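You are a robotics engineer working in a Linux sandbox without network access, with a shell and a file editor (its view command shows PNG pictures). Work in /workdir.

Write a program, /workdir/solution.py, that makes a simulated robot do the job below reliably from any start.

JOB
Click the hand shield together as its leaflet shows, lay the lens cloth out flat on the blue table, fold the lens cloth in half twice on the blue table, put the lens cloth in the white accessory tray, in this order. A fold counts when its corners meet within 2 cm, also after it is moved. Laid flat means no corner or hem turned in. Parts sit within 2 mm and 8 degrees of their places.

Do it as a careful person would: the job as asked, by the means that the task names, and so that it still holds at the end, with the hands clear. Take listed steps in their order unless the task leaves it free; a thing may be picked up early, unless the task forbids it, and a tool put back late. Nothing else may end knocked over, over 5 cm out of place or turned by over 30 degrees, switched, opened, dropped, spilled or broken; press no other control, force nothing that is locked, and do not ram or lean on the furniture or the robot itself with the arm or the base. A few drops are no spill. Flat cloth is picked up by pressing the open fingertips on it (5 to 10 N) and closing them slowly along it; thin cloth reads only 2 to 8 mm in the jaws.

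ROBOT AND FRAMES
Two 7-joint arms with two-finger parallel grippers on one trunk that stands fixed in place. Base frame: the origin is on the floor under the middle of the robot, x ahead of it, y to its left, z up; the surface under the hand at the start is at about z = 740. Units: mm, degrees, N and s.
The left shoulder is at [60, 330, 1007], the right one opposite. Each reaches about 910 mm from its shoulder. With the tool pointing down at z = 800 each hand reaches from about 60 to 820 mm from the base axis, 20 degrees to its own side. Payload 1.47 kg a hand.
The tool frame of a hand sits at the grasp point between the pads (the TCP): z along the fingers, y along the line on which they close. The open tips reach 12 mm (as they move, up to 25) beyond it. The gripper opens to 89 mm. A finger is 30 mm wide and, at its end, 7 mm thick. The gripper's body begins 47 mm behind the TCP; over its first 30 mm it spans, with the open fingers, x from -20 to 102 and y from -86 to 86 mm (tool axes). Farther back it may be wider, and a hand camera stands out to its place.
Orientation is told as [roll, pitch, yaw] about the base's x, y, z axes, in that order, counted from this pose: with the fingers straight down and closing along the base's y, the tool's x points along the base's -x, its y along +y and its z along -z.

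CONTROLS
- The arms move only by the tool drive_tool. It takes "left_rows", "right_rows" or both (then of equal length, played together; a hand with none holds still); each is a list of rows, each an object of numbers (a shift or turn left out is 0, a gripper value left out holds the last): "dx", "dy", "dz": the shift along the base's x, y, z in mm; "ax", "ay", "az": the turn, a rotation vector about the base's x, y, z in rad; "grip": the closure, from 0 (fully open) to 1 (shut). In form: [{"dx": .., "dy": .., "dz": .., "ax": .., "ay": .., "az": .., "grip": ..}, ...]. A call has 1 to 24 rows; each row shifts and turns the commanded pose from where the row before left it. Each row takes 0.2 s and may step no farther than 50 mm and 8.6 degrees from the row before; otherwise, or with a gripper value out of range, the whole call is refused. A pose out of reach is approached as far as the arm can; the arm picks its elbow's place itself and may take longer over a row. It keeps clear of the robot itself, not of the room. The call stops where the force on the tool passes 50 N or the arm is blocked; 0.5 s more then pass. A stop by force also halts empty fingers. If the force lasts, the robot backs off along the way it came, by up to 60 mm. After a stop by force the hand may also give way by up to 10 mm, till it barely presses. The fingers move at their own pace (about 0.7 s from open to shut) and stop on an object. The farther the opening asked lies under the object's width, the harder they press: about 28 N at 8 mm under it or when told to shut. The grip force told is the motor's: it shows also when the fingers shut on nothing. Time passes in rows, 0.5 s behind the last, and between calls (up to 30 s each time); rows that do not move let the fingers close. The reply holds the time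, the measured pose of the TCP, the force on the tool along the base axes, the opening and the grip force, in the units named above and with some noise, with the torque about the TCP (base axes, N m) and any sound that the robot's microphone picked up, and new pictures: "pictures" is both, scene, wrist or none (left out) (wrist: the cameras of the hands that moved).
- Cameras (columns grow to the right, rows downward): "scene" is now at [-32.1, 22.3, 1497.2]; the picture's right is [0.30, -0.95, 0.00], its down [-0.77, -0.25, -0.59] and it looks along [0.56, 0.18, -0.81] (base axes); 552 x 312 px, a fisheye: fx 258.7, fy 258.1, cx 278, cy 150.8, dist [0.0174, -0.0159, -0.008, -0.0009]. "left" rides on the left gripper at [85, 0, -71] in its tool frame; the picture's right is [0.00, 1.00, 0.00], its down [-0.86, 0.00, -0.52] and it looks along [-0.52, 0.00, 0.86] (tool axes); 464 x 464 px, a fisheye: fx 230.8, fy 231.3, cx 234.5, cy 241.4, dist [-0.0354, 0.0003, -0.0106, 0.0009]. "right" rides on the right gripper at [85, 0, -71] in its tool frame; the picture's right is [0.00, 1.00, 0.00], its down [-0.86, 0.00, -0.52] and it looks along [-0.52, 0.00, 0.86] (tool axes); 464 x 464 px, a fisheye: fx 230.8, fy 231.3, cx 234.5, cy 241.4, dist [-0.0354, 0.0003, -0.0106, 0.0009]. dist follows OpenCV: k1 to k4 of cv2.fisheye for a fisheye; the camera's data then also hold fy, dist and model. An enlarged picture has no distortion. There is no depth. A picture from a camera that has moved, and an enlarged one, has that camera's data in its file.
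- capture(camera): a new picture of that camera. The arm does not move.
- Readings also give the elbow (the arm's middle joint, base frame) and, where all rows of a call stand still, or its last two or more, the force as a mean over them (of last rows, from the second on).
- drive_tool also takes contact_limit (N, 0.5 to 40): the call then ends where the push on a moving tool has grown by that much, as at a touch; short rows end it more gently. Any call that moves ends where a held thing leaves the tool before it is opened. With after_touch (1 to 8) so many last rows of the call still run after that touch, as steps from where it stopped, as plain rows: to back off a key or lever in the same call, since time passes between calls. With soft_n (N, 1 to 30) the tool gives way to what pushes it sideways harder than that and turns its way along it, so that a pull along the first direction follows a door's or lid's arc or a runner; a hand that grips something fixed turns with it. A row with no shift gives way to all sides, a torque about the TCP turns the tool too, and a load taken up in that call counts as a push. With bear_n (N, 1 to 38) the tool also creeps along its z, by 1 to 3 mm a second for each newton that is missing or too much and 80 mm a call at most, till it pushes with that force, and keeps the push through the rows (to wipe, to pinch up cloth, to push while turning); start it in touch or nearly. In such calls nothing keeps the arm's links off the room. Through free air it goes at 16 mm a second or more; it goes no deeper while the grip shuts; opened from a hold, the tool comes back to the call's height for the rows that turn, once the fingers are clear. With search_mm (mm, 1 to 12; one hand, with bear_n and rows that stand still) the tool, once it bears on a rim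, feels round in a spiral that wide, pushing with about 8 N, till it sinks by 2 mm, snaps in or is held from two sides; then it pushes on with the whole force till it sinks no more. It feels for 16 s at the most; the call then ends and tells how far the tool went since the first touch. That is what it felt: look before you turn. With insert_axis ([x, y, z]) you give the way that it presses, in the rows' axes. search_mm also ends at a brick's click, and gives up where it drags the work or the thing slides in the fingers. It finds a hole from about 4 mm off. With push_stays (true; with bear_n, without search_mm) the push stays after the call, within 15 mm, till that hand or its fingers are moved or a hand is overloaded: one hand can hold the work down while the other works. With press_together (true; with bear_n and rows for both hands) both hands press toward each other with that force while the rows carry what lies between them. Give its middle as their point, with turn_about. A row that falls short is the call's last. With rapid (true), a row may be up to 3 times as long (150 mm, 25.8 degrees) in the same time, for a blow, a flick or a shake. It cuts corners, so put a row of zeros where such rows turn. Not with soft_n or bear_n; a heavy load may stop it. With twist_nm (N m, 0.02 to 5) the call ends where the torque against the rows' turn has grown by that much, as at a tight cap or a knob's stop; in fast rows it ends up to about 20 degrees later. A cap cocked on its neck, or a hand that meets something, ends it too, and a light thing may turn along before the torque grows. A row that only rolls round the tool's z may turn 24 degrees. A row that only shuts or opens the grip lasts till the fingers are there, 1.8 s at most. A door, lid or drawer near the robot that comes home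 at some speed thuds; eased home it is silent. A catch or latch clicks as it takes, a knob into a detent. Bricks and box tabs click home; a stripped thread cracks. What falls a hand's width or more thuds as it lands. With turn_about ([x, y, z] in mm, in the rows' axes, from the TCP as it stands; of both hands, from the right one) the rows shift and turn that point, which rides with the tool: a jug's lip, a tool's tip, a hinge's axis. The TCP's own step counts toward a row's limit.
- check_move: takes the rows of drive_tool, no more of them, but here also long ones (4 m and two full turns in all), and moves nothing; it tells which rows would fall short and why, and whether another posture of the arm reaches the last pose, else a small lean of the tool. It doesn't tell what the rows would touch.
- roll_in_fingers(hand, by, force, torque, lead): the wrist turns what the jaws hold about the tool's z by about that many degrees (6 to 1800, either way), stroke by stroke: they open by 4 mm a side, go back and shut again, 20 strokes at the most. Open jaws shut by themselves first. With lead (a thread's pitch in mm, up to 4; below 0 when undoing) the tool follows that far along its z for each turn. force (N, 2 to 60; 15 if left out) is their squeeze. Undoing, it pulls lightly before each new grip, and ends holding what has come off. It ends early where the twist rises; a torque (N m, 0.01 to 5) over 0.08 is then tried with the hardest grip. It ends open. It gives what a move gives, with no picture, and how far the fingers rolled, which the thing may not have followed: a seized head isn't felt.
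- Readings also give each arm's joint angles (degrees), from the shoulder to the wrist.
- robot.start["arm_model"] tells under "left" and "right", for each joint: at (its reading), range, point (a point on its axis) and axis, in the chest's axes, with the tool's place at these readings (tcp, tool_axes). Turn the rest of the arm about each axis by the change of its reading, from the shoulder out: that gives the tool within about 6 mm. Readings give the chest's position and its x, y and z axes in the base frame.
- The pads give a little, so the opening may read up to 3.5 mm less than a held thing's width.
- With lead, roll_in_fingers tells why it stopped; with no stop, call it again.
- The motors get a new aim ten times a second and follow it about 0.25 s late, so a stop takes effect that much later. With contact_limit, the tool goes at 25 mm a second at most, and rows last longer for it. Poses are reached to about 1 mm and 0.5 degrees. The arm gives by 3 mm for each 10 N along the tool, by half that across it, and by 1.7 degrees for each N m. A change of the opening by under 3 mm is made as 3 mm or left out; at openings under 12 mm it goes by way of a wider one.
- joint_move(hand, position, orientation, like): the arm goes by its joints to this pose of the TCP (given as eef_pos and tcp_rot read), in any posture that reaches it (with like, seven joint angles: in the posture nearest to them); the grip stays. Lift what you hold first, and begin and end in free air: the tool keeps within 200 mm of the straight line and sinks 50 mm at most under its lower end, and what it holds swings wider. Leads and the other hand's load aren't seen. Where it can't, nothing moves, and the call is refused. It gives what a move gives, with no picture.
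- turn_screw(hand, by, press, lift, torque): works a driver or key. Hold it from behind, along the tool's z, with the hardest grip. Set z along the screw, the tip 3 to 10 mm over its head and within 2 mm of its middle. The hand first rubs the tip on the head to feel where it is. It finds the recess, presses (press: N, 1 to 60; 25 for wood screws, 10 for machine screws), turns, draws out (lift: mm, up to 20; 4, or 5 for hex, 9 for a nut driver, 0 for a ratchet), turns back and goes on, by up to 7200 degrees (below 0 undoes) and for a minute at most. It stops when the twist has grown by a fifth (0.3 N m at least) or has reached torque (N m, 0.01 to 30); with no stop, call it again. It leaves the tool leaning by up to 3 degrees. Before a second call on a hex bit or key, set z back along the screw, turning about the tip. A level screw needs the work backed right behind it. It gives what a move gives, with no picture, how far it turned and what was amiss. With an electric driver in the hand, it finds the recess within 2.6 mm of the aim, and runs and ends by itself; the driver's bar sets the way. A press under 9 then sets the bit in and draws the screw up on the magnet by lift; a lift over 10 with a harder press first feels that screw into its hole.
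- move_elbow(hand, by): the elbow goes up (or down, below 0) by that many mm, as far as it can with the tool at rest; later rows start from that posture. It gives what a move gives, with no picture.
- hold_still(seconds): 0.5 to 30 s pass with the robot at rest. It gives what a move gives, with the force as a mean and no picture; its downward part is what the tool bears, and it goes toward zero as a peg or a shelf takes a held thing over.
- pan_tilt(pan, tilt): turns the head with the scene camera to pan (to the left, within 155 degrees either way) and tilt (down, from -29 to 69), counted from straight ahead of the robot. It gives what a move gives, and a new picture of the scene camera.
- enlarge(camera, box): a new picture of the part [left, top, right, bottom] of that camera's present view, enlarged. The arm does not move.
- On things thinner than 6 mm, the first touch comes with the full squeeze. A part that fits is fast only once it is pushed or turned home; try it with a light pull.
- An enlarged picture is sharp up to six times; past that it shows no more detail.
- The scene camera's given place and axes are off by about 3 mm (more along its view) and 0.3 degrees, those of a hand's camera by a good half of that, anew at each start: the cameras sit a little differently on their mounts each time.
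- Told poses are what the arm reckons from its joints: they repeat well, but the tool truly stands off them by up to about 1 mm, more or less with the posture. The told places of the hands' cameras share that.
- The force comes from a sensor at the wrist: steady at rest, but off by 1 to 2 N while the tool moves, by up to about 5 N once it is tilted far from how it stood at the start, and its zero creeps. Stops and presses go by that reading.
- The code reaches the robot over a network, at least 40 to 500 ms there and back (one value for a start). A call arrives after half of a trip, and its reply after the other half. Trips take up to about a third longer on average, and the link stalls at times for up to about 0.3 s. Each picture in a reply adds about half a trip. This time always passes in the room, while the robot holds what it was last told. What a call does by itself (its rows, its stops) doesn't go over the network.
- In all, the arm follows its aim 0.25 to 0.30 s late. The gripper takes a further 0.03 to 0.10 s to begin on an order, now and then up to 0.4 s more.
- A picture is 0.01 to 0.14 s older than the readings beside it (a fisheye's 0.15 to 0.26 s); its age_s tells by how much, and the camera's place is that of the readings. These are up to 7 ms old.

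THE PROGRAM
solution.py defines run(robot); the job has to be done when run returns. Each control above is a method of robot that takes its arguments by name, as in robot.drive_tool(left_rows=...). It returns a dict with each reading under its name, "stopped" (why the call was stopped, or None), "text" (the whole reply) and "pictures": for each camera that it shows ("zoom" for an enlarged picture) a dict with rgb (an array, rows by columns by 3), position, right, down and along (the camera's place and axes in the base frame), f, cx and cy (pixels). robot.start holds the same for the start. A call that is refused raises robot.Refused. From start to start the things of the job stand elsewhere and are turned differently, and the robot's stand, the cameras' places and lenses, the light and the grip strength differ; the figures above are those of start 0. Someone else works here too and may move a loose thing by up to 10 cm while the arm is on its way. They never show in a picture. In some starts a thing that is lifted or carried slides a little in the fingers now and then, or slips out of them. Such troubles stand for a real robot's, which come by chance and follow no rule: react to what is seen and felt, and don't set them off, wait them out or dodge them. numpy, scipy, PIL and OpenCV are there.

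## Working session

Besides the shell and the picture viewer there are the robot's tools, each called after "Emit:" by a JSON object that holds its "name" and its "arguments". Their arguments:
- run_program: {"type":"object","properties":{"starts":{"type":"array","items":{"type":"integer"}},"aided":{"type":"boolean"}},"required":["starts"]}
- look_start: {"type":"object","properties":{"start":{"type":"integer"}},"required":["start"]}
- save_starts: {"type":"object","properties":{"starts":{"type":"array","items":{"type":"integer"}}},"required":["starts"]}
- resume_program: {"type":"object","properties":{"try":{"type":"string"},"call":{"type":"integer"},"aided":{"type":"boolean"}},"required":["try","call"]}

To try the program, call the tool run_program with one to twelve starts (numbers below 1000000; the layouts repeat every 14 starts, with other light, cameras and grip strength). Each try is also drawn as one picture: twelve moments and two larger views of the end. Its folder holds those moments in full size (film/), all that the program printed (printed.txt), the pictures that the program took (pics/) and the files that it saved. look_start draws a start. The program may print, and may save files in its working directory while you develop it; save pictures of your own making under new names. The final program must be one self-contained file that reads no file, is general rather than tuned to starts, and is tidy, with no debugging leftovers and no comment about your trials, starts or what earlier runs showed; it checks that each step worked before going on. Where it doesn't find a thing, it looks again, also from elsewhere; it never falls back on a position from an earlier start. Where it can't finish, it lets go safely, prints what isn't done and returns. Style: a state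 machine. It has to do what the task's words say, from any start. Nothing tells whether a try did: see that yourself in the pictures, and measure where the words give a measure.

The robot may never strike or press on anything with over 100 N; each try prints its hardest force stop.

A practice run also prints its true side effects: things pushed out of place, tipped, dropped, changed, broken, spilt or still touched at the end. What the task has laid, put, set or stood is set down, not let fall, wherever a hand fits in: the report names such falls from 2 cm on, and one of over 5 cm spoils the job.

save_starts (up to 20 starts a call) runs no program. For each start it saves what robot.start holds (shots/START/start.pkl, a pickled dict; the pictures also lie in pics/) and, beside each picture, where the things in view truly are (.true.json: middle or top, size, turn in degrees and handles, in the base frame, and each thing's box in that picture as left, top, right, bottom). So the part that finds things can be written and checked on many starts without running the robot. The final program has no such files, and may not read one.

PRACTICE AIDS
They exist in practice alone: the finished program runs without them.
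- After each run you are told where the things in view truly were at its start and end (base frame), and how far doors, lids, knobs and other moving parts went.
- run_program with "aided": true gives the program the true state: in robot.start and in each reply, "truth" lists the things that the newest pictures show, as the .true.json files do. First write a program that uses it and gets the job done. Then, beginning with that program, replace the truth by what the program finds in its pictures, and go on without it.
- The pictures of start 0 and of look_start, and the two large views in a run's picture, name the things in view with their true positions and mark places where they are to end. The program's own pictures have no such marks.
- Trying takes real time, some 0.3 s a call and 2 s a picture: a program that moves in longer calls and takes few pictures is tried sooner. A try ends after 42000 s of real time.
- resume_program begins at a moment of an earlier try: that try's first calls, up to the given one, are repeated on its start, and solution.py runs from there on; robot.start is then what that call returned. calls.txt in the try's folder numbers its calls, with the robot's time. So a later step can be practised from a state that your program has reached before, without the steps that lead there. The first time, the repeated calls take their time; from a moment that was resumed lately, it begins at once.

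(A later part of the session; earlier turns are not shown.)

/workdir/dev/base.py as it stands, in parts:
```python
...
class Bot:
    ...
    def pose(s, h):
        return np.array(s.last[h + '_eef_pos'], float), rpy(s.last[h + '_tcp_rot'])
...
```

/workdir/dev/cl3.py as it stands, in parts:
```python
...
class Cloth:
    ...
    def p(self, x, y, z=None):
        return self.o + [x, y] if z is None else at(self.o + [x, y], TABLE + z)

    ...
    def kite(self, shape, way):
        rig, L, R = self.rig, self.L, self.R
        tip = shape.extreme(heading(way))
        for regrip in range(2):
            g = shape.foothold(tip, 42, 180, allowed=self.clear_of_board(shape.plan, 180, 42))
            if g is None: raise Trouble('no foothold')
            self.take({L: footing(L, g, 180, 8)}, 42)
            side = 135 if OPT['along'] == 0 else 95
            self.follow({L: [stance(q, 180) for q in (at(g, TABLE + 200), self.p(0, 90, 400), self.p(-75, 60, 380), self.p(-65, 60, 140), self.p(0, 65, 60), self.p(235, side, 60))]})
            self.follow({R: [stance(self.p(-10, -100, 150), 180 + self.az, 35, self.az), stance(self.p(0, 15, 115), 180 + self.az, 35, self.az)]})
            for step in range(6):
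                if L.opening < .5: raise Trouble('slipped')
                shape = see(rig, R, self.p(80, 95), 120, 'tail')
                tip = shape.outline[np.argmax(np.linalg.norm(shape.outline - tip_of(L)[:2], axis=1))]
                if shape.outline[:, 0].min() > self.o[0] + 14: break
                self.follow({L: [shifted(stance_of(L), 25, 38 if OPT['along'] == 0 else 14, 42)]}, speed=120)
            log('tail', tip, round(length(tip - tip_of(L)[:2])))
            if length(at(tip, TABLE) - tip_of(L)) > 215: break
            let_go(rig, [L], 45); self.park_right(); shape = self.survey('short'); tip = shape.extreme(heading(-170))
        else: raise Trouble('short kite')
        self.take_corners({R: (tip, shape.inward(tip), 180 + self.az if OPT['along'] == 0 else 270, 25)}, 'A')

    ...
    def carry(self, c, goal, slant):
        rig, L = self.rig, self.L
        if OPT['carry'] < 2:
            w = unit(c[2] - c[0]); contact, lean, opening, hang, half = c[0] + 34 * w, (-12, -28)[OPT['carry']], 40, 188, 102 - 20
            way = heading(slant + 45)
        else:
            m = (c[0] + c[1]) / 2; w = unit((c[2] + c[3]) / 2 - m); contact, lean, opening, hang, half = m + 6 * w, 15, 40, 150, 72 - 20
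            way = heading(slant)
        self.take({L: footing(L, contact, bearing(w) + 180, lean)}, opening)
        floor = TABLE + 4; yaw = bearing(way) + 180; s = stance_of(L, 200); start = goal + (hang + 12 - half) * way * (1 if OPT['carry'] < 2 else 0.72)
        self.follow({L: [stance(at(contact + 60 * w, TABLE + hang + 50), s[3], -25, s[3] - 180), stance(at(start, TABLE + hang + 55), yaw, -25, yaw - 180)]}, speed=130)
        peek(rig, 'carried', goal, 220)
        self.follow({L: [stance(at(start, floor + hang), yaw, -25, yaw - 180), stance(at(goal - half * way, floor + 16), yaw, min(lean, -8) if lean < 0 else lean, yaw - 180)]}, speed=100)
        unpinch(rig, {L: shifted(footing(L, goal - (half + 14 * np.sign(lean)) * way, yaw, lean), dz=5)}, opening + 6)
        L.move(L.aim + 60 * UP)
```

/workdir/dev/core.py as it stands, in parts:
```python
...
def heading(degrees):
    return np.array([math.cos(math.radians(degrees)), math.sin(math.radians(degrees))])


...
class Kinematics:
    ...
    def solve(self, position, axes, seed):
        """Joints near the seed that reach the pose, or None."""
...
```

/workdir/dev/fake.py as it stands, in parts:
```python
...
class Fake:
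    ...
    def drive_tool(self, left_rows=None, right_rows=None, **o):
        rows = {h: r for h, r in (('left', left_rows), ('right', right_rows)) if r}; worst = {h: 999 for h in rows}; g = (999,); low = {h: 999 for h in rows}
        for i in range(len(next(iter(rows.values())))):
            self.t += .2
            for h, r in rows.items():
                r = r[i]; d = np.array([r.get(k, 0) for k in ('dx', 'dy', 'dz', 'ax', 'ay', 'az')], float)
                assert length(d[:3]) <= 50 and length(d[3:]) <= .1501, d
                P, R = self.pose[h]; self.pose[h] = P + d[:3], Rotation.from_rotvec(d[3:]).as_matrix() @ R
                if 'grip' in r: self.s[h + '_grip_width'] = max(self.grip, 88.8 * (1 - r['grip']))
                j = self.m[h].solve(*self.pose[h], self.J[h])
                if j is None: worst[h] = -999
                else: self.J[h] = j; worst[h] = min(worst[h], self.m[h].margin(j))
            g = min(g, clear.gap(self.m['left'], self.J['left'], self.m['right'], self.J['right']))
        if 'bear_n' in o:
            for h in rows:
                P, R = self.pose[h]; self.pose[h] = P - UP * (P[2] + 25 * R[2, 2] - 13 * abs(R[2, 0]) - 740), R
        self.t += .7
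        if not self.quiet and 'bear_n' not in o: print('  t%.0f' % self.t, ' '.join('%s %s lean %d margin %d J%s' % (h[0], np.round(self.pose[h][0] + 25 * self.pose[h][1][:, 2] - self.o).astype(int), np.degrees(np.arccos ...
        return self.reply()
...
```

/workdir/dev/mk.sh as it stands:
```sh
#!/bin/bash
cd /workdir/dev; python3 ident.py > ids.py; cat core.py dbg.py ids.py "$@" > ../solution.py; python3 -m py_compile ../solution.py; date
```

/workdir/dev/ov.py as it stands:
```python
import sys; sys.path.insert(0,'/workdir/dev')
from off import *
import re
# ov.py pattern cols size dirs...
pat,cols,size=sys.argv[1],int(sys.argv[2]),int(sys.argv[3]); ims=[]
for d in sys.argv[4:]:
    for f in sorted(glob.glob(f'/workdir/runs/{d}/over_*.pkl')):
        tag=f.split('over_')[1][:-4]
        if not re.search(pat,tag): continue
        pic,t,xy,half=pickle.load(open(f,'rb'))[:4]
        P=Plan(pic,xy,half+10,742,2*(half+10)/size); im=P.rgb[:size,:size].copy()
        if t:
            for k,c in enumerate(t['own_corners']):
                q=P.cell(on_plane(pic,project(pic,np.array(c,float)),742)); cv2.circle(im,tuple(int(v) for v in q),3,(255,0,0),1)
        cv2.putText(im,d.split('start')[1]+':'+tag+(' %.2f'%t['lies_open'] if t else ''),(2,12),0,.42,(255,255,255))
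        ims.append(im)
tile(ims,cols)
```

```bash
cd /workdir/dev; python3 - <<'EOF'
s=open('cl3.py').read()
s=s.replace("way = heading(slant + 45)","way = heading(slant + 135)").replace("            way = heading(slant)\n","            way = heading(slant + 90)\n")
s=s.replace("self.p(-75, 60, 380), self.p(-65, 60, 140), self.p(0, 65, 60)","self.p(-70, 70, 380), self.p(-60, 70, 140), self.p(0, 70, 60)")
open('cl3.py','w').write(s)
s=open('fake.py').read()
s=s.replace("g = min(g, clear.gap(self.m['left'], self.J['left'], self.m['right'], self.J['right']))","g = min(g, clear.gap(self.m['left'], self.J['left'], self.m['right'], self.J['right']) + (str(np.round(self.pose['right'][0] - self.o).astype(int)),))")
s=s.replace("j = self.m[h].solve(*self.pose[h], self.J[h])","seed = self.J[h].copy(); seed[2] *= .7; j = self.m[h].solve(*self.pose[h], seed)")
open('fake.py','w').write(s)
EOF
./mk.sh shape.py cl3.py e9.py; python3 t1.py 0 7 | awk '{g=$0; sub(/.*gap \(/,"",g); split(g,a,","); m=999; n=split($0,b,"margin "); for(i=2;i<=n;i++){v=b[i]+0; if(v<m)m=v}; if (a[1]+0<75 || m<20) print}'
```

```text
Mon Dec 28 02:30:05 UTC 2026
layout 0
kite
  t17 l [78 78 60] lean 0 margin 11 J[  2   0  35 -12] gap (290, 3, 5, '[ 141 -367  265]')
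  t24 r [ 46  96 102] lean 29 margin 36 J[ 15   1  37 -28] gap (46, 2, 4, '[ 46  84 124]')
  t26 r [48 95 12] lean 30 margin 37 J[ 12   6  28 -34] gap (60, 3, 4, '[47 83 91]')
spread
  t32 l [-48 241 280] lean 0 margin 47 J[-10  -6  79 -41] r [-48  55 280] lean 44 margin 38 J[-15  -3  16  12] gap (31, 5, 5, '[ 26  55 228]')
  t37 l [290 226  50] lean 0 margin 24 J[  2  -1  49 -20] r [290  40  50] lean 60 margin 29 J[ 17  -2  -8 -25] gap (42, 0, 5, '[-55  37 208]')
D
  t43 l [126 170   9] lean 11 margin 53 J[  1  -6  45 -15] gap (70, 5, 5, '[278  22  62]')
  t46 l [126 170  18] lean 11 margin 53 J[  0  -6  46 -16] gap (70, 5, 5, '[278  22  62]')
  t49 l [-48 262 280] lean 0 margin 49 J[ -9  -4  77 -45] r [-48  55 280] lean 44 margin 33 J[-11  -7  16  15] gap (69, 0, 5, '[-55  39 298]')
  t54 l [290 247  50] lean 0 margin 26 J[  2  -2  50 -22] r [290  40  50] lean 60 margin 29 J[ 17  -5  -8 -23] gap (42, 0, 5, '[-55  37 208]')
lay
  t76 l [-56 310 104] lean 0 margin 31 J[  -3    0   44 -100] r [-56  62 104] lean 37 margin 67 J[-12   1   6  11] gap (59, 0, 5, '[-62  48 124]')
  t79 r [  10 -230  250] lean 0 margin 66 J[-2  0 71 12] gap (52, 0, 5, '[-62  23 135]')
drag
carry
layout 7
kite
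  t25 r [ 46  97 101] lean 24 margin 46 J[ 25   5  27 -43] gap (44, 3, 4, '[ 46  86 124]')
  t26 r [48 96 11] lean 24 margin 76 J[ 19  11  17 -50] gap (52, 3, 4, '[47 86 91]')
  t30 r [48 96 20] lean 24 margin 76 J[ 13  20  19 -56] gap (65, 3, 4, '[48 85 43]')
spread
  t33 l [-48 241 280] lean 0 margin 40 J[-4 -3 83 -3] r [-48  55 280] lean 44 margin 46 J[  2 -27  10  32] gap (28, 5, 5, '[ 24  58 228]')
  t37 l [290 226  50] lean 0 margin 15 J[ 0  0 50 -1] r [290  40  50] lean 24 margin 44 J[ 22 -18  33  -9] gap (43, 5, 5, '[284  31  73]')
  t39 l [290 226 120] lean 0 margin 68 J[ 0  0 59 -1] gap (43, 5, 5, '[284  31  73]')
  t40 l [104 195 246] lean 5 margin 52 J[ 1  0 62  1] gap (66, 5, 5, '[284  31  73]')
D
  t42 l [121 170  98] lean 11 margin 52 J[ 1  0 60  4] gap (59, 5, 5, '[284  31  73]')
  t43 l [126 170   9] lean 11 margin 58 J[ 1  0 48  3] gap (47, 5, 5, '[284  31  73]')
  t47 l [126 170  18] lean 11 margin 58 J[ 0  1 49  3] gap (46, 5, 5, '[284  31  73]')
  t50 l [-48 262 280] lean 0 margin 41 J[-4 -2 82 -8] r [-48  55 280] lean 44 margin 45 J[ 15 -21   9  27] gap (42, 5, 5, '[250  33 146]')
  t54 l [290 247  50] lean 0 margin 16 J[ 0  0 50 -3] r [290  40  50] lean 24 margin 44 J[ 23 -18  33  -8] gap (64, 5, 5, '[284  31  73]')
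  t56 l [290 247 120] lean 0 margin 68 J[ 0  0 59 -3] r [283  30 117] lean 24 margin 47 J[ 16  -6  37 -14] gap (64, 5, 5, '[284  31  73]')
lay
  t74 l [-48 310  14] lean 0 margin 13 J[ -3  -1  24 -65] r [-48  62  14] lean 37 margin 37 J[-11  12 -22   4] gap (107, 5, 5, '[239  53 278]')
  t76 l [-56 310 104] lean 0 margin 13 J[ -1  -1  48 -66] r [-56  62 104] lean 37 margin 43 J[-29  25  -8  -6] gap (134, 5, 5, '[-57  50  34]')
drag
carry
```

Emit:
{"name": "run_program", "arguments": {"starts": [0,1,2,3,4,5,6,7,8,9,10,11], "aided": true}}

```text
start 0: the program ran to its end; ended at 385 s after 199 calls; force stops 0; side effects: hs tray was pushed out of place; picture: runs/013_start0/film.png
truly, at the start (base frame, mm): clear cover glass middle [640.0, 12.0, 759.0], turned -90.0 degrees; dark green filter glass middle [560.0, 12.0, 759.0], turned -90.0 degrees; clear cover glass middle [480.0, 12.0, 759.0], turned -90.0 degrees; yellow glass retainer middle [360.0, -14.0, 756.0], turned 65.0 degrees; black shield grip middle [346.0, 214.0, 762.0], turned 180.0 degrees; lens cloth middle [489.0, 511.0, 760.0], its own corners [[486.0, 614.0, 741.0], [547.0, 531.0, 741.0], [427.0, 400.0, 741.0], [446.0, 423.0, 780.0]], 22% lying open; blue table top [670.0, 490.0, 740.0], turned -90.0 degrees; white accessory tray top [519.0, 743.0, 744.0], turned -71.0 degrees; short kitting board middle [520.0, 130.0, 749.0], turned -90.0 degrees; hand shield middle [554.0, 208.0, 766.0], turned -90.0 degrees
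truly, at the end (base frame, mm): clear cover glass middle [640.0, 12.0, 759.0], turned -90.0 degrees; dark green filter glass middle [560.0, 12.0, 759.0], turned -90.0 degrees; clear cover glass middle [480.0, 12.0, 759.0], turned -90.0 degrees; yellow glass retainer middle [360.0, -14.0, 756.0], turned 65.0 degrees; black shield grip middle [346.0, 214.0, 762.0], turned 180.0 degrees; lens cloth middle [513.0, 477.0, 743.0], its own corners [[567.0, 570.0, 751.0], [615.0, 324.0, 771.0], [339.0, 370.0, 744.0], [411.0, 646.0, 742.0]], 85% lying open; blue table top [670.0, 490.0, 740.0], turned -90.0 degrees; white accessory tray top [520.0, 830.0, 744.0], turned -89.0 degrees; short kitting board middle [520.0, 130.0, 749.0], turned -90.0 degrees; hand shield middle [554.0, 208.0, 766.0], turned -90.0 degrees; white accessory tray middle [520.0, 830.0, 755.0], turned -89.0 degrees

start 1: the program ran to its end; ended at 388 s after 226 calls; force stops 0; side effects: hs tray was pushed out of place; picture: runs/013_start1/film.png
truly, at the start (base frame, mm): clear cover glass middle [690.0, -138.0, 759.0], turned -90.0 degrees; dark green filter glass middle [610.0, -138.0, 759.0], turned -90.0 degrees; clear cover glass middle [530.0, -138.0, 759.0], turned -90.0 degrees; yellow glass retainer middle [432.0, -171.0, 756.0], turned -151.0 degrees; black shield grip middle [434.0, 55.0, 771.0], turned 0.0 degrees; lens cloth middle [617.0, 288.0, 759.0], its own corners [[638.0, 390.0, 741.0], [673.0, 302.0, 743.0], [537.0, 215.0, 741.0], [530.0, 226.0, 741.0]], 24% lying open; blue table top [720.0, 340.0, 740.0], turned -90.0 degrees; white accessory tray top [570.0, 580.0, 744.0], turned -77.0 degrees; short kitting board middle [570.0, -20.0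, 749.0], turned -90.0 degrees; shield leaflet middle [858.0, 281.0, 873.0], turned -88.0 degrees; white accessory tray middle [570.0, 580.0, 755.0], turned -77.0 degrees; hand shield middle [604.0, 58.0, 766.0], turned -90.0 degrees
truly, at the end (base frame, mm): clear cover glass middle [690.0, -138.0, 759.0], turned -90.0 degrees; dark green filter glass middle [610.0, -138.0, 759.0], turned -90.0 degrees; clear cover glass middle [530.0, -138.0, 759.0], turned -90.0 degrees; yellow glass retainer middle [432.0, -171.0, 756.0], turned -151.0 degrees; black shield grip middle [434.0, 55.0, 771.0], turned 0.0 degrees; lens cloth middle [646.0, 320.0, 752.0], its own corners [[699.0, 306.0, 742.0], [640.0, 204.0, 767.0], [667.0, 218.0, 756.0], [692.0, 403.0, 749.0]], 24% lying open; blue table top [720.0, 340.0, 740.0], turned -90.0 degrees; white accessory tray top [570.0, 675.0, 744.0], turned -89.0 degrees; short kitting board middle [570.0, -20.0, 749.0], turned -90.0 degrees; hand shield middle [604.0, 58.0, 766.0], turned -90.0 degrees; white accessory tray middle [570.0, 675.0, 755.0], turned -89.0 degrees; shield leaflet middle [858.0, 281.0, 873.0], turned -88.0 degrees

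start 2: the program crashed; ended at 244 s after 146 calls; force stops 0; side effects: hs tray was pushed out of place; hs cloth is still touched; picture: runs/013_start2/film.png
truly, at the start (base frame, mm): clear cover glass middle [640.0, 12.0, 759.0], turned -90.0 degrees; dark green filter glass middle [560.0, 12.0, 759.0], turned -90.0 degrees; clear cover glass middle [480.0, 12.0, 759.0], turned -90.0 degrees; yellow glass retainer middle [383.0, -55.0, 756.0], turned 46.0 degrees; black shield grip middle [384.0, 205.0, 771.0], turned 0.0 degrees; lens cloth middle [461.0, 463.0, 760.0], its own corners [[434.0, 566.0, 741.0], [471.0, 438.0, 741.0], [422.0, 347.0, 741.0], [493.0, 382.0, 770.0]], 21% lying open; blue table top [670.0, 490.0, 740.0], turned -90.0 degrees; white accessory tray top [500.0, 763.0, 744.0], turned -86.0 degrees; short kitting board middle [520.0, 130.0, 749.0], turned -90.0 degrees; hand shield middle [554.0, 208.0, 766.0], turned -90.0 degrees
truly, at the end (base frame, mm): clear cover glass middle [640.0, 12.0, 759.0], turned -90.0 degrees; dark green filter glass middle [560.0, 12.0, 759.0], turned -90.0 degrees; clear cover glass middle [480.0, 12.0, 759.0], turned -90.0 degrees; yellow glass retainer middle [383.0, -55.0, 756.0], turned 46.0 degrees; black shield grip middle [384.0, 205.0, 771.0], turned 0.0 degrees; lens cloth middle [467.0, 429.0, 744.0], its own corners [[599.0, 506.0, 741.0], [580.0, 525.0, 741.0], [339.0, 502.0, 741.0], [319.0, 470.0, 741.0]], 47% lying open; blue table top [670.0, 490.0, 740.0], turned -90.0 degrees; white accessory tray top [500.0, 825.0, 744.0], turned -90.0 degrees; hand shield middle [554.0, 208.0, 766.0], turned -90.0 degrees; short kitting board middle [520.0, 130.0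, 749.0], turned -90.0 degrees; shield leaflet middle [815.0, 456.0, 873.0], turned -87.0 degrees; white accessory tray middle [500.0, 825.0, 755.0], turned -90.0 degrees
Traceback (most recent call last):
  File "solution.py", line 779, in run
    C.fold_two(C.measure(C.survey('fold1'), 'fold1?')[0]); C.park_right()
    ~~~~~~~~~~^^^^^^^^^^^^^^^^^^^^^^^^^^^^^^^^^^^^^^^^^^^
  File "solution.py", line 718, in fold_two
    else: raise Trouble('one layer only')
          ^^^^^^^^^^^^^^^^^^^^^^^^^^^^^^^
<run_path>.Trouble: one layer only

start 3: the program ran to its end; ended at 356 s after 203 calls; force stops 0; side effects: hs grip on the floor; hs tray was pushed out of place; picture: runs/013_start3/film.png
truly, at the start (base frame, mm): clear cover glass middle [640.0, 12.0, 759.0], turned -90.0 degrees; dark green filter glass middle [560.0, 12.0, 759.0], turned -90.0 degrees; clear cover glass middle [480.0, 12.0, 759.0], turned -90.0 degrees; yellow glass retainer middle [374.0, -32.0, 756.0], turned -180.0 degrees; black shield grip middle [384.0, 205.0, 771.0], turned 0.0 degrees; lens cloth middle [537.0, 446.0, 756.0], its own corners [[516.0, 540.0, 741.0], [587.0, 472.0, 741.0], [502.0, 330.0, 750.0], [447.0, 358.0, 741.0]], 27% lying open; blue table top [670.0, 490.0, 740.0], turned -90.0 degrees; white accessory tray top [560.0, 733.0, 744.0], turned -90.0 degrees; short kitting board middle [520.0, 130.0, 749.0], turned -90.0 degrees; hand shield middle [553.0, 208.0, 766.0], turned -90.0 degrees; shield leaflet middle [821.0, 439.0, 873.0], turned -86.0 degrees; white accessory tray middle [560.0, 733.0, 755.0], turned -90.0 degrees
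truly, at the end (base frame, mm): clear cover glass middle [640.0, 12.0, 759.0], turned -90.0 degrees; dark green filter glass middle [560.0, 12.0, 759.0], turned -90.0 degrees; clear cover glass middle [480.0, 12.0, 759.0], turned -90.0 degrees; yellow glass retainer middle [374.0, -32.0, 756.0], turned -180.0 degrees; lens cloth middle [535.0, 502.0, 743.0], its own corners [[583.0, 352.0, 742.0], [373.0, 398.0, 745.0], [422.0, 592.0, 749.0], [589.0, 613.0, 745.0]], 71% lying open; blue table top [670.0, 490.0, 740.0], turned -90.0 degrees; white accessory tray top [561.0, 828.0, 744.0], turned -90.0 degrees; short kitting board middle [520.0, 130.0, 749.0], turned -90.0 degrees; hand shield middle [554.0, 208.0, 766.0], turned -90.0 degrees; white accessory tray middle [561.0, 828.0, 755.0], turned -90.0 degrees; shield leaflet middle [821.0, 439.0, 873.0], turned -86.0 degrees

start 4: the program ran to its end; ended at 411 s after 231 calls; force stops 0; side effects: hs tray was pushed out of place; picture: runs/013_start4/film.png
truly, at the start (base frame, mm): clear cover glass middle [690.0, -138.0, 759.0], turned -90.0 degrees; dark green filter glass middle [610.0, -138.0, 759.0], turned -90.0 degrees; clear cover glass middle [530.0, -138.0, 759.0], turned -90.0 degrees; yellow glass retainer middle [412.0, -225.0, 753.0], turned 81.0 degrees; black shield grip middle [434.0, 55.0, 771.0], turned 0.0 degrees; lens cloth middle [524.0, 328.0, 759.0], its own corners [[500.0, 421.0, 741.0], [573.0, 345.0, 741.0], [487.0, 219.0, 741.0], [482.0, 248.0, 741.0]], 19% lying open; blue table top [720.0, 340.0, 740.0], turned -90.0 degrees; white accessory tray top [551.0, 582.0, 744.0], turned -72.0 degrees; hand shield middle [604.0, 58.0, 766.0], turned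 -90.0 degrees; short kitting board middle [570.0, -20.0, 749.0], turned -90.0 degrees; shield leaflet middle [902.0, 272.0, 873.0], turned -93.0 degrees
truly, at the end (base frame, mm): clear cover glass middle [690.0, -138.0, 759.0], turned -90.0 degrees; dark green filter glass middle [610.0, -138.0, 759.0], turned -90.0 degrees; clear cover glass middle [530.0, -138.0, 759.0], turned -90.0 degrees; yellow glass retainer middle [412.0, -225.0, 753.0], turned 81.0 degrees; black shield grip middle [434.0, 55.0, 771.0], turned 0.0 degrees; lens cloth middle [597.0, 307.0, 744.0], its own corners [[646.0, 429.0, 746.0], [476.0, 456.0, 741.0], [472.0, 173.0, 744.0], [628.0, 173.0, 756.0]], 71% lying open; blue table top [720.0, 340.0, 740.0], turned -90.0 degrees; white accessory tray top [553.0, 678.0, 744.0], turned -89.0 degrees; short kitting board middle [570.0, -20.0, 749.0], turned -90.0 degrees; hand shield middle [604.0, 58.0, 766.0], turned -90.0 degrees; white accessory tray middle [553.0, 678.0, 755.0], turned -89.0 degrees

start 5: the program ran to its end; ended at 409 s after 199 calls; force stops 0; side effects: hs tray was pushed out of place; picture: runs/013_start5/film.png
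truly, at the start (base frame, mm): clear cover glass middle [690.0, -138.0, 759.0], turned -90.0 degrees; dark green filter glass middle [610.0, -138.0, 759.0], turned -90.0 degrees; clear cover glass middle [530.0, -138.0, 759.0], turned -90.0 degrees; yellow glass retainer middle [419.0, -192.0, 756.0], turned 33.0 degrees; black shield grip middle [434.0, 55.0, 771.0], turned 0.0 degrees; lens cloth middle [566.0, 354.0, 757.0], its own corners [[563.0, 451.0, 741.0], [623.0, 362.0, 742.0], [509.0, 255.0, 741.0], [557.0, 278.0, 760.0]], 20% lying open; blue table top [720.0, 340.0, 740.0], turned -90.0 degrees; white accessory tray top [503.0, 583.0, 744.0], turned -95.0 degrees; short kitting board middle [570.0, -20.0, 749.0], turned -90.0 degrees; hand shield middle [604.0, 58.0, 766.0], turned -90.0 degrees; white accessory tray middle [503.0, 583.0, 755.0], turned -95.0 degrees
truly, at the end (base frame, mm): clear cover glass middle [690.0, -138.0, 759.0], turned -90.0 degrees; dark green filter glass middle [610.0, -138.0, 759.0], turned -90.0 degrees; clear cover glass middle [530.0, -138.0, 759.0], turned -90.0 degrees; yellow glass retainer middle [419.0, -192.0, 756.0], turned 33.0 degrees; black shield grip middle [434.0, 55.0, 771.0], turned 0.0 degrees; lens cloth middle [590.0, 306.0, 745.0], its own corners [[433.0, 429.0, 758.0], [517.0, 153.0, 753.0], [633.0, 180.0, 753.0], [644.0, 445.0, 742.0]], 69% lying open; blue table top [720.0, 340.0, 740.0], turned -90.0 degrees; white accessory tray top [504.0, 670.0, 744.0], turned -91.0 degrees; short kitting board middle [570.0, -20.0, 749.0], turned -90.0 degrees; hand shield middle [604.0, 58.0, 766.0], turned -90.0 degrees; white accessory tray middle [504.0, 670.0, 755.0], turned -91.0 degrees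; shield leaflet middle [885.0, 332.0, 873.0], turned -99.0 degrees

start 6: the program crashed; ended at 301 s after 183 calls; force stops 0; side effects: hs cloth on the floor; picture: runs/013_start6/film.png
truly, at the start (base frame, mm): clear cover glass middle [640.0, 12.0, 759.0], turned -90.0 degrees; dark green filter glass middle [560.0, 12.0, 759.0], turned -90.0 degrees; clear cover glass middle [480.0, 12.0, 759.0], turned -90.0 degrees; yellow glass retainer middle [393.0, -8.0, 756.0], turned -116.0 degrees; black shield grip middle [384.0, 205.0, 771.0], turned 0.0 degrees; lens cloth middle [473.0, 495.0, 757.0], its own corners [[467.0, 591.0, 741.0], [525.0, 494.0, 741.0], [419.0, 394.0, 741.0], [456.0, 422.0, 752.0]], 17% lying open; blue table top [670.0, 490.0, 740.0], turned -90.0 degrees; white accessory tray top [501.0, 779.0, 744.0], turned -111.0 degrees; short kitting board middle [520.0, 130.0, 749.0], turned -90.0 degrees; hand shield middle [554.0, 208.0, 766.0], turned -90.0 degrees
truly, at the end (base frame, mm): clear cover glass middle [640.0, 12.0, 759.0], turned -90.0 degrees; dark green filter glass middle [560.0, 12.0, 759.0], turned -90.0 degrees; clear cover glass middle [480.0, 12.0, 759.0], turned -90.0 degrees; yellow glass retainer middle [393.0, -8.0, 756.0], turned -116.0 degrees; black shield grip middle [384.0, 205.0, 771.0], turned 0.0 degrees; lens cloth middle [209.0, 689.0, 6.0], its own corners [[380.0, 689.0, 7.0], [217.0, 544.0, 4.0], [83.0, 782.0, 11.0], [180.0, 689.0, 27.0]], 47% lying open; blue table top [670.0, 490.0, 740.0], turned -90.0 degrees; white accessory tray top [501.0, 825.0, 744.0], turned -94.0 degrees; short kitting board middle [520.0, 130.0, 749.0], turned -90.0 degrees; hand shield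 middle [554.0, 208.0, 766.0], turned -90.0 degrees; white accessory tray middle [501.0, 825.0, 755.0], turned -94.0 degrees; shield leaflet middle [817.0, 388.0, 873.0], turned -90.0 degrees
Traceback (most recent call last):
  File "solution.py", line 776, in run
    shape = flatten(C)
  File "solution.py", line 765, in flatten
    let_go(rig, [L, R], 45); C.park_right(); shape = C.survey('spread2')
                                                     ~~~~~~~~^^^^^^^^^^^
  File "solution.py", line 543, in survey
    return look_down(self.rig, self.L, self.p(170, 195), tag=tag)
  File "solution.py", line 488, in look_down
    return see(rig, arm, xy, half, tag)
  File "solution.py", line 495, in see
    return Shape(Plan(pic, xy, half + 10, TABLE + 2, 1.0 if half > 100 else 0.5))
  File "solution.py", line 380, in __init__
    if self.area < 200: raise Trouble("no cloth in view")
                        ^^^^^^^^^^^^^^^^^^^^^^^^^^^^^^^^^
<run_path>.Trouble: no cloth in view

start 7: the program ran to its end; ended at 358 s after 199 calls; force stops 0; side effects: hs tray was pushed out of place; picture: runs/013_start7/film.png
truly, at the start (base frame, mm): clear cover glass middle [690.0, -188.0, 759.0], turned -90.0 degrees; dark green filter glass middle [610.0, -188.0, 759.0], turned -90.0 degrees; clear cover glass middle [530.0, -188.0, 759.0], turned -90.0 degrees; yellow glass retainer middle [446.0, -244.0, 756.0], turned 113.0 degrees; black shield grip middle [434.0, 5.0, 771.0], turned 0.0 degrees; lens cloth middle [575.0, 262.0, 760.0], its own corners [[566.0, 359.0, 741.0], [634.0, 281.0, 743.0], [538.0, 159.0, 741.0], [574.0, 181.0, 760.0]], 19% lying open; blue table top [720.0, 290.0, 740.0], turned -90.0 degrees; white accessory tray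 top [634.0, 535.0, 744.0], turned -92.0 degrees; short kitting board middle [570.0, -70.0, 749.0], turned -90.0 degrees; hand shield middle [604.0, 8.0, 766.0], turned -90.0 degrees
truly, at the end (base frame, mm): clear cover glass middle [690.0, -188.0, 759.0], turned -90.0 degrees; dark green filter glass middle [610.0, -188.0, 759.0], turned -90.0 degrees; clear cover glass middle [530.0, -188.0, 759.0], turned -90.0 degrees; yellow glass retainer middle [446.0, -244.0, 756.0], turned 113.0 degrees; black shield grip middle [434.0, 5.0, 771.0], turned 0.0 degrees; lens cloth middle [588.0, 298.0, 742.0], its own corners [[654.0, 393.0, 745.0], [489.0, 434.0, 743.0], [419.0, 203.0, 745.0], [646.0, 148.0, 742.0]], 76% lying open; blue table top [720.0, 290.0, 740.0], turned -90.0 degrees; white accessory tray top [634.0, 627.0, 744.0], turned -91.0 degrees; short kitting board middle [570.0, -70.0, 749.0], turned -90.0 degrees; hand shield middle [604.0, 8.0, 766.0], turned -90.0 degrees; white accessory tray middle [634.0, 627.0, 755.0], turned -91.0 degrees

start 8: the program ran to its end; ended at 373 s after 210 calls; force stops 0; side effects: hs tray was pushed out of place; picture: runs/013_start8/film.png
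truly, at the start (base frame, mm): clear cover glass middle [690.0, -138.0, 759.0], turned -90.0 degrees; dark green filter glass middle [610.0, -138.0, 759.0], turned -90.0 degrees; clear cover glass middle [530.0, -138.0, 759.0], turned -90.0 degrees; yellow glass retainer middle [448.0, -138.0, 756.0], turned -90.0 degrees; black shield grip middle [434.0, 55.0, 771.0], turned 0.0 degrees; lens cloth middle [574.0, 271.0, 760.0], its own corners [[549.0, 383.0, 741.0], [624.0, 298.0, 742.0], [525.0, 169.0, 755.0], [575.0, 186.0, 791.0]], 21% lying open; blue table top [720.0, 340.0, 740.0], turned -90.0 degrees; white accessory tray top [552.0, 615.0, 744.0], turned -71.0 degrees; short kitting board middle [570.0, -20.0, 749.0], turned -90.0 degrees; hand shield middle [604.0, 58.0, 766.0], turned -90.0 degrees
truly, at the end (base frame, mm): clear cover glass middle [690.0, -138.0, 759.0], turned -90.0 degrees; dark green filter glass middle [610.0, -138.0, 759.0], turned -90.0 degrees; clear cover glass middle [530.0, -138.0, 759.0], turned -90.0 degrees; yellow glass retainer middle [448.0, -138.0, 756.0], turned -90.0 degrees; black shield grip middle [434.0, 55.0, 771.0], turned 0.0 degrees; lens cloth middle [630.0, 374.0, 747.0], its own corners [[632.0, 463.0, 748.0], [471.0, 466.0, 755.0], [629.0, 449.0, 746.0], [634.0, 221.0, 743.0]], 37% lying open; blue table top [720.0, 340.0, 740.0], turned -90.0 degrees; white accessory tray top [553.0, 679.0, 744.0], turned -89.0 degrees; short kitting board middle [570.0, -20.0, 749.0], turned -90.0 degrees; hand shield middle [604.0, 58.0, 766.0], turned -90.0 degrees; white accessory tray middle [553.0, 679.0, 755.0], turned -89.0 degrees

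start 9: the program ran to its end; ended at 348 s after 178 calls; force stops 0; side effects: hs tray was pushed out of place; picture: runs/013_start9/film.png
truly, at the start (base frame, mm): clear cover glass middle [640.0, 12.0, 759.0], turned -90.0 degrees; dark green filter glass middle [560.0, 12.0, 759.0], turned -90.0 degrees; clear cover glass middle [480.0, 12.0, 759.0], turned -90.0 degrees; yellow glass retainer middle [398.0, 12.0, 756.0], turned -90.0 degrees; black shield grip middle [384.0, 205.0, 771.0], turned 0.0 degrees; lens cloth middle [533.0, 503.0, 761.0], its own corners [[516.0, 611.0, 741.0], [579.0, 518.0, 742.0], [475.0, 407.0, 741.0], [559.0, 428.0, 747.0]], 20% lying open; blue table top [670.0, 490.0, 740.0], turned -90.0 degrees; white accessory tray top [500.0, 758.0, 744.0], turned -89.0 degrees; short kitting board middle [520.0, 130.0, 749.0], turned -90.0 degrees; hand shield middle [554.0, 208.0, 766.0], turned -90.0 degrees
truly, at the end (base frame, mm): clear cover glass middle [640.0, 12.0, 759.0], turned -90.0 degrees; dark green filter glass middle [560.0, 12.0, 759.0], turned -90.0 degrees; clear cover glass middle [480.0, 12.0, 759.0], turned -90.0 degrees; yellow glass retainer middle [398.0, 12.0, 756.0], turned -90.0 degrees; black shield grip middle [385.0, 210.0, 771.0], turned -1.0 degrees; lens cloth middle [515.0, 499.0, 743.0], its own corners [[351.0, 378.0, 743.0], [397.0, 664.0, 745.0], [596.0, 605.0, 742.0], [635.0, 366.0, 753.0]], 86% lying open; blue table top [670.0, 490.0, 740.0], turned -90.0 degrees; white accessory tray top [500.0, 828.0, 744.0], turned -90.0 degrees; short kitting board middle [520.0, 130.0, 749.0], turned -90.0 degrees; hand shield middle [554.0, 208.0, 766.0], turned -90.0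 degrees; white accessory tray middle [500.0, 828.0, 755.0], turned -90.0 degrees

start 10: the program ran to its end; ended at 340 s after 171 calls; force stops 0; side effects: none; picture: runs/013_start10/film.png
truly, at the start (base frame, mm): clear cover glass middle [640.0, 12.0, 759.0], turned -90.0 degrees; dark green filter glass middle [560.0, 12.0, 759.0], turned -90.0 degrees; clear cover glass middle [480.0, 12.0, 759.0], turned -90.0 degrees; yellow glass retainer middle [355.0, -69.0, 753.0], turned 83.0 degrees; black shield grip middle [374.0, 258.0, 764.0], turned 21.0 degrees; lens cloth middle [520.0, 543.0, 760.0], its own corners [[517.0, 641.0, 741.0], [579.0, 552.0, 741.0], [447.0, 447.0, 742.0], [474.0, 462.0, 744.0]], 26% lying open; blue table top [670.0, 490.0, 740.0], turned -90.0 degrees; white accessory tray top [512.0, 785.0, 744.0], turned -105.0 degrees; hand shield middle [554.0, 208.0, 766.0], turned -90.0 degrees; short kitting board middle [520.0, 130.0, 749.0], turned -90.0 degrees
truly, at the end (base frame, mm): clear cover glass middle [640.0, 12.0, 759.0], turned -90.0 degrees; dark green filter glass middle [560.0, 12.0, 759.0], turned -90.0 degrees; clear cover glass middle [480.0, 12.0, 759.0], turned -90.0 degrees; yellow glass retainer middle [355.0, -69.0, 753.0], turned 83.0 degrees; black shield grip middle [374.0, 258.0, 764.0], turned 21.0 degrees; lens cloth middle [589.0, 478.0, 749.0], its own corners [[606.0, 329.0, 741.0], [548.0, 366.0, 746.0], [552.0, 544.0, 762.0], [599.0, 453.0, 741.0]], 26% lying open; blue table top [670.0, 490.0, 740.0], turned -90.0 degrees; white accessory tray top [512.0, 823.0, 744.0], turned -93.0 degrees; short kitting board middle [520.0, 130.0, 749.0], turned -90.0 degrees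; hand shield middle [554.0, 208.0, 766.0], turned -90.0 degrees; white accessory tray middle [512.0, 823.0, 755.0], turned -93.0 degrees; shield leaflet middle [803.0, 402.0, 873.0], turned -91.0 degrees

start 11: the program ran to its end; ended at 367 s after 256 calls; force stops 0; side effects: hs tray was pushed out of place; picture: runs/013_start11/film.png
truly, at the start (base frame, mm): clear cover glass middle [690.0, -188.0, 759.0], turned -90.0 degrees; dark green filter glass middle [610.0, -188.0, 759.0], turned -90.0 degrees; clear cover glass middle [530.0, -188.0, 759.0], turned -90.0 degrees; yellow glass retainer middle [419.0, -261.0, 755.0], turned -126.0 degrees; black shield grip middle [434.0, 5.0, 771.0], turned 0.0 degrees; lens cloth middle [609.0, 289.0, 760.0], its own corners [[601.0, 386.0, 741.0], [653.0, 289.0, 742.0], [552.0, 202.0, 742.0], [566.0, 228.0, 778.0]], 18% lying open; blue table top [720.0, 290.0, 740.0], turned -90.0 degrees; white accessory tray top [596.0, 521.0, 744.0], turned -103.0 degrees; hand shield middle [604.0, 8.0, 766.0], turned -90.0 degrees; white accessory tray middle [596.0, 521.0, 755.0], turned -103.0 degrees; short kitting board middle [570.0, -70.0, 749.0], turned -90.0 degrees; shield leaflet middle [882.0, 244.0, 873.0], turned -96.0 degrees
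truly, at the end (base frame, mm): clear cover glass middle [690.0, -188.0, 759.0], turned -90.0 degrees; dark green filter glass middle [610.0, -188.0, 759.0], turned -90.0 degrees; clear cover glass middle [530.0, -188.0, 759.0], turned -90.0 degrees; yellow glass retainer middle [419.0, -261.0, 755.0], turned -126.0 degrees; black shield grip middle [434.0, 5.0, 771.0], turned 0.0 degrees; lens cloth middle [570.0, 233.0, 746.0], its own corners [[394.0, 190.0, 744.0], [514.0, 279.0, 745.0], [769.0, 210.0, 764.0], [490.0, 243.0, 749.0]], 38% lying open; blue table top [720.0, 290.0, 740.0], turned -90.0 degrees; white accessory tray top [598.0, 624.0, 744.0], turned -91.0 degrees; hand shield middle [604.0, 8.0, 766.0], turned -90.0 degrees; white accessory tray middle [598.0, 624.0, 755.0], turned -91.0 degrees; short kitting board middle [570.0, -70.0, 749.0], turned -90.0 degrees; shield leaflet middle [882.0, 244.0, 873.0], turned -96.0 degrees
```

```bash
cd /workdir/runs; for k in 0 1 2 3 4 5 6 7 8 9 10 11; do echo -n "$k: "; grep -h "^GRIP\|^TROUBLE\|^hem\|^flat\|blocked\|out of reach" 013_start$k/log.txt | awk '/^GRIP/{printf "%s%s>%s ", substr($2,1,1), $(NF-3), $(NF-1); next} /^TROUBLE/{printf "!%s_%s ", $2,$3; next} /^hem/{printf "| "; next} /^flat/{printf "FLAT%s ", $3; next} /blocked/{printf "BLOCK "; next} {printf "REACH "}'; echo; done; cd ../dev; python3 ov.py 'spread|flat|dragged|hung|slid' 12 150 013_start{0,1,2,3,4,5}
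```

```text
0: | l42>3.2 REACH r40>2.2 l40>0.0 l45>1.4 | | l42>2.2 REACH REACH REACH REACH r40>0.0 REACH REACH REACH REACH r45>0.0 REACH REACH REACH REACH r50>0.0 !pinch_ | l42>1.4 r40>2.5 l40>2.2 | l42>2.9 l42>3.6 r40>8.3 l40>2.5 
1: | l42>2.9 r40>2.1 l40>0.4 l45>2.5 | | l42>2.5 r40>2.1 l40>2.1 | | l42>2.5 r40>1.5 l40>2.5 | l42>10.1 r40>2.9 !corner_too | l42>3.2 r40>2.5 !corner_too 
2: | l42>6.4 !no_foothold | l42>2.0 r40>2.0 l40>2.5 | r40>2.0 l40>2.0 FLAT1.007 r44>1.7 l44>2.0 l44>2.0 l44>2.5 l44>0.0 
3: | l42>1.9 r40>0.0 r45>1.9 l40>1.9 | r40>1.5 l40>1.5 FLAT0.881 | | r40>2.2 l40>1.9 FLAT0.849 | | l42>0.0 l48>0.4 l54>1.5 BLOCK REACH r40>0.0 REACH REACH r45>1.5 l40>0.7 l45>1.9 
4: | l42>2.4 r40>1.6 l40>1.6 | r40>2.0 l40>1.6 FLAT0.997 | r40>2.4 l40>2.0 FLAT0.925 | l42>2.0 r40>1.6 !corner_too | l42>1.6 r40>2.0 l40>2.4 | l42>2.4 r40>2.8 l40>2.4 
5: | l42>4.5 r40>2.0 l40>2.0 | | l42>2.0 r40>0.0 r45>2.5 l40>2.8 | l42>7.3 r40>2.5 l40>2.5 | l42>2.5 r40>2.0 l40>2.0 
6: | l42>3.9 r40>3.2 !corner_too | l42>2.1 r40>2.1 !corner_too | l42>1.6 REACH REACH REACH r40>0.0 REACH REACH REACH r45>0.0 REACH REACH REACH r50>0.0 !pinch_ | l42>2.1 !no_foothold | l42>1.6 REACH r40>1.2 l40>2.3 !slipped_ 
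7: | l42>2.0 r40>2.4 l40>2.4 | l42>2.0 r40>2.0 l40>0.0 l45>6.8 | | l42>2.0 r40>0.4 r45>1.5 !corner_too | l42>2.0 r40>2.0 l40>2.0 
8: | l42>2.1 r40>0.0 r45>1.5 l40>2.1 | r40>2.1 l40>2.1 FLAT1.02 | r40>2.1 l40>2.1 FLAT1.019 | l42>2.1 r40>2.5 l40>2.9 | l42>2.9 r40>2.1 l40>2.9 
9: | l42>2.3 BLOCK BLOCK BLOCK r40>2.0 !corner_too | l42>2.0 r40>2.3 l40>2.3 | r40>2.0 l40>1.6 FLAT0.995 | r40>2.0 l40>2.0 FLAT0.983 | r40>2.0 l40>2.0 FLAT0.859 
10: | l42>2.1 r40>3.1 !corner_too | l42>4.0 l42>4.0 !short_kite | l42>2.3 r40>1.7 l40>2.1 | | l42>2.1 !no_foothold | l42>2.3 r40>1.7 !corner_too 
11: | l42>1.6 r40>2.6 l40>0.0 l45>1.9 | r40>1.9 l40>0.0 l45>0.6 l50>0.0 !pinch_ | r40>1.9 l40>1.9 REACH FLAT0.96 | | l42>1.9 REACH REACH REACH r40>0.0 REACH REACH r45>0.0 REACH REACH r50>0.0 !pinch_ REACH | l42>1.9 REACH REACH REACH r40>0.0 REACH REACH r45>0.0 REACH REACH r50>0.0 !pinch_ REACH | l42>1.9 REACH REACH REACH r40>0.0 REACH REACH r45>0.0 REACH REACH r50>0.0 !pinch_ REACH 
```

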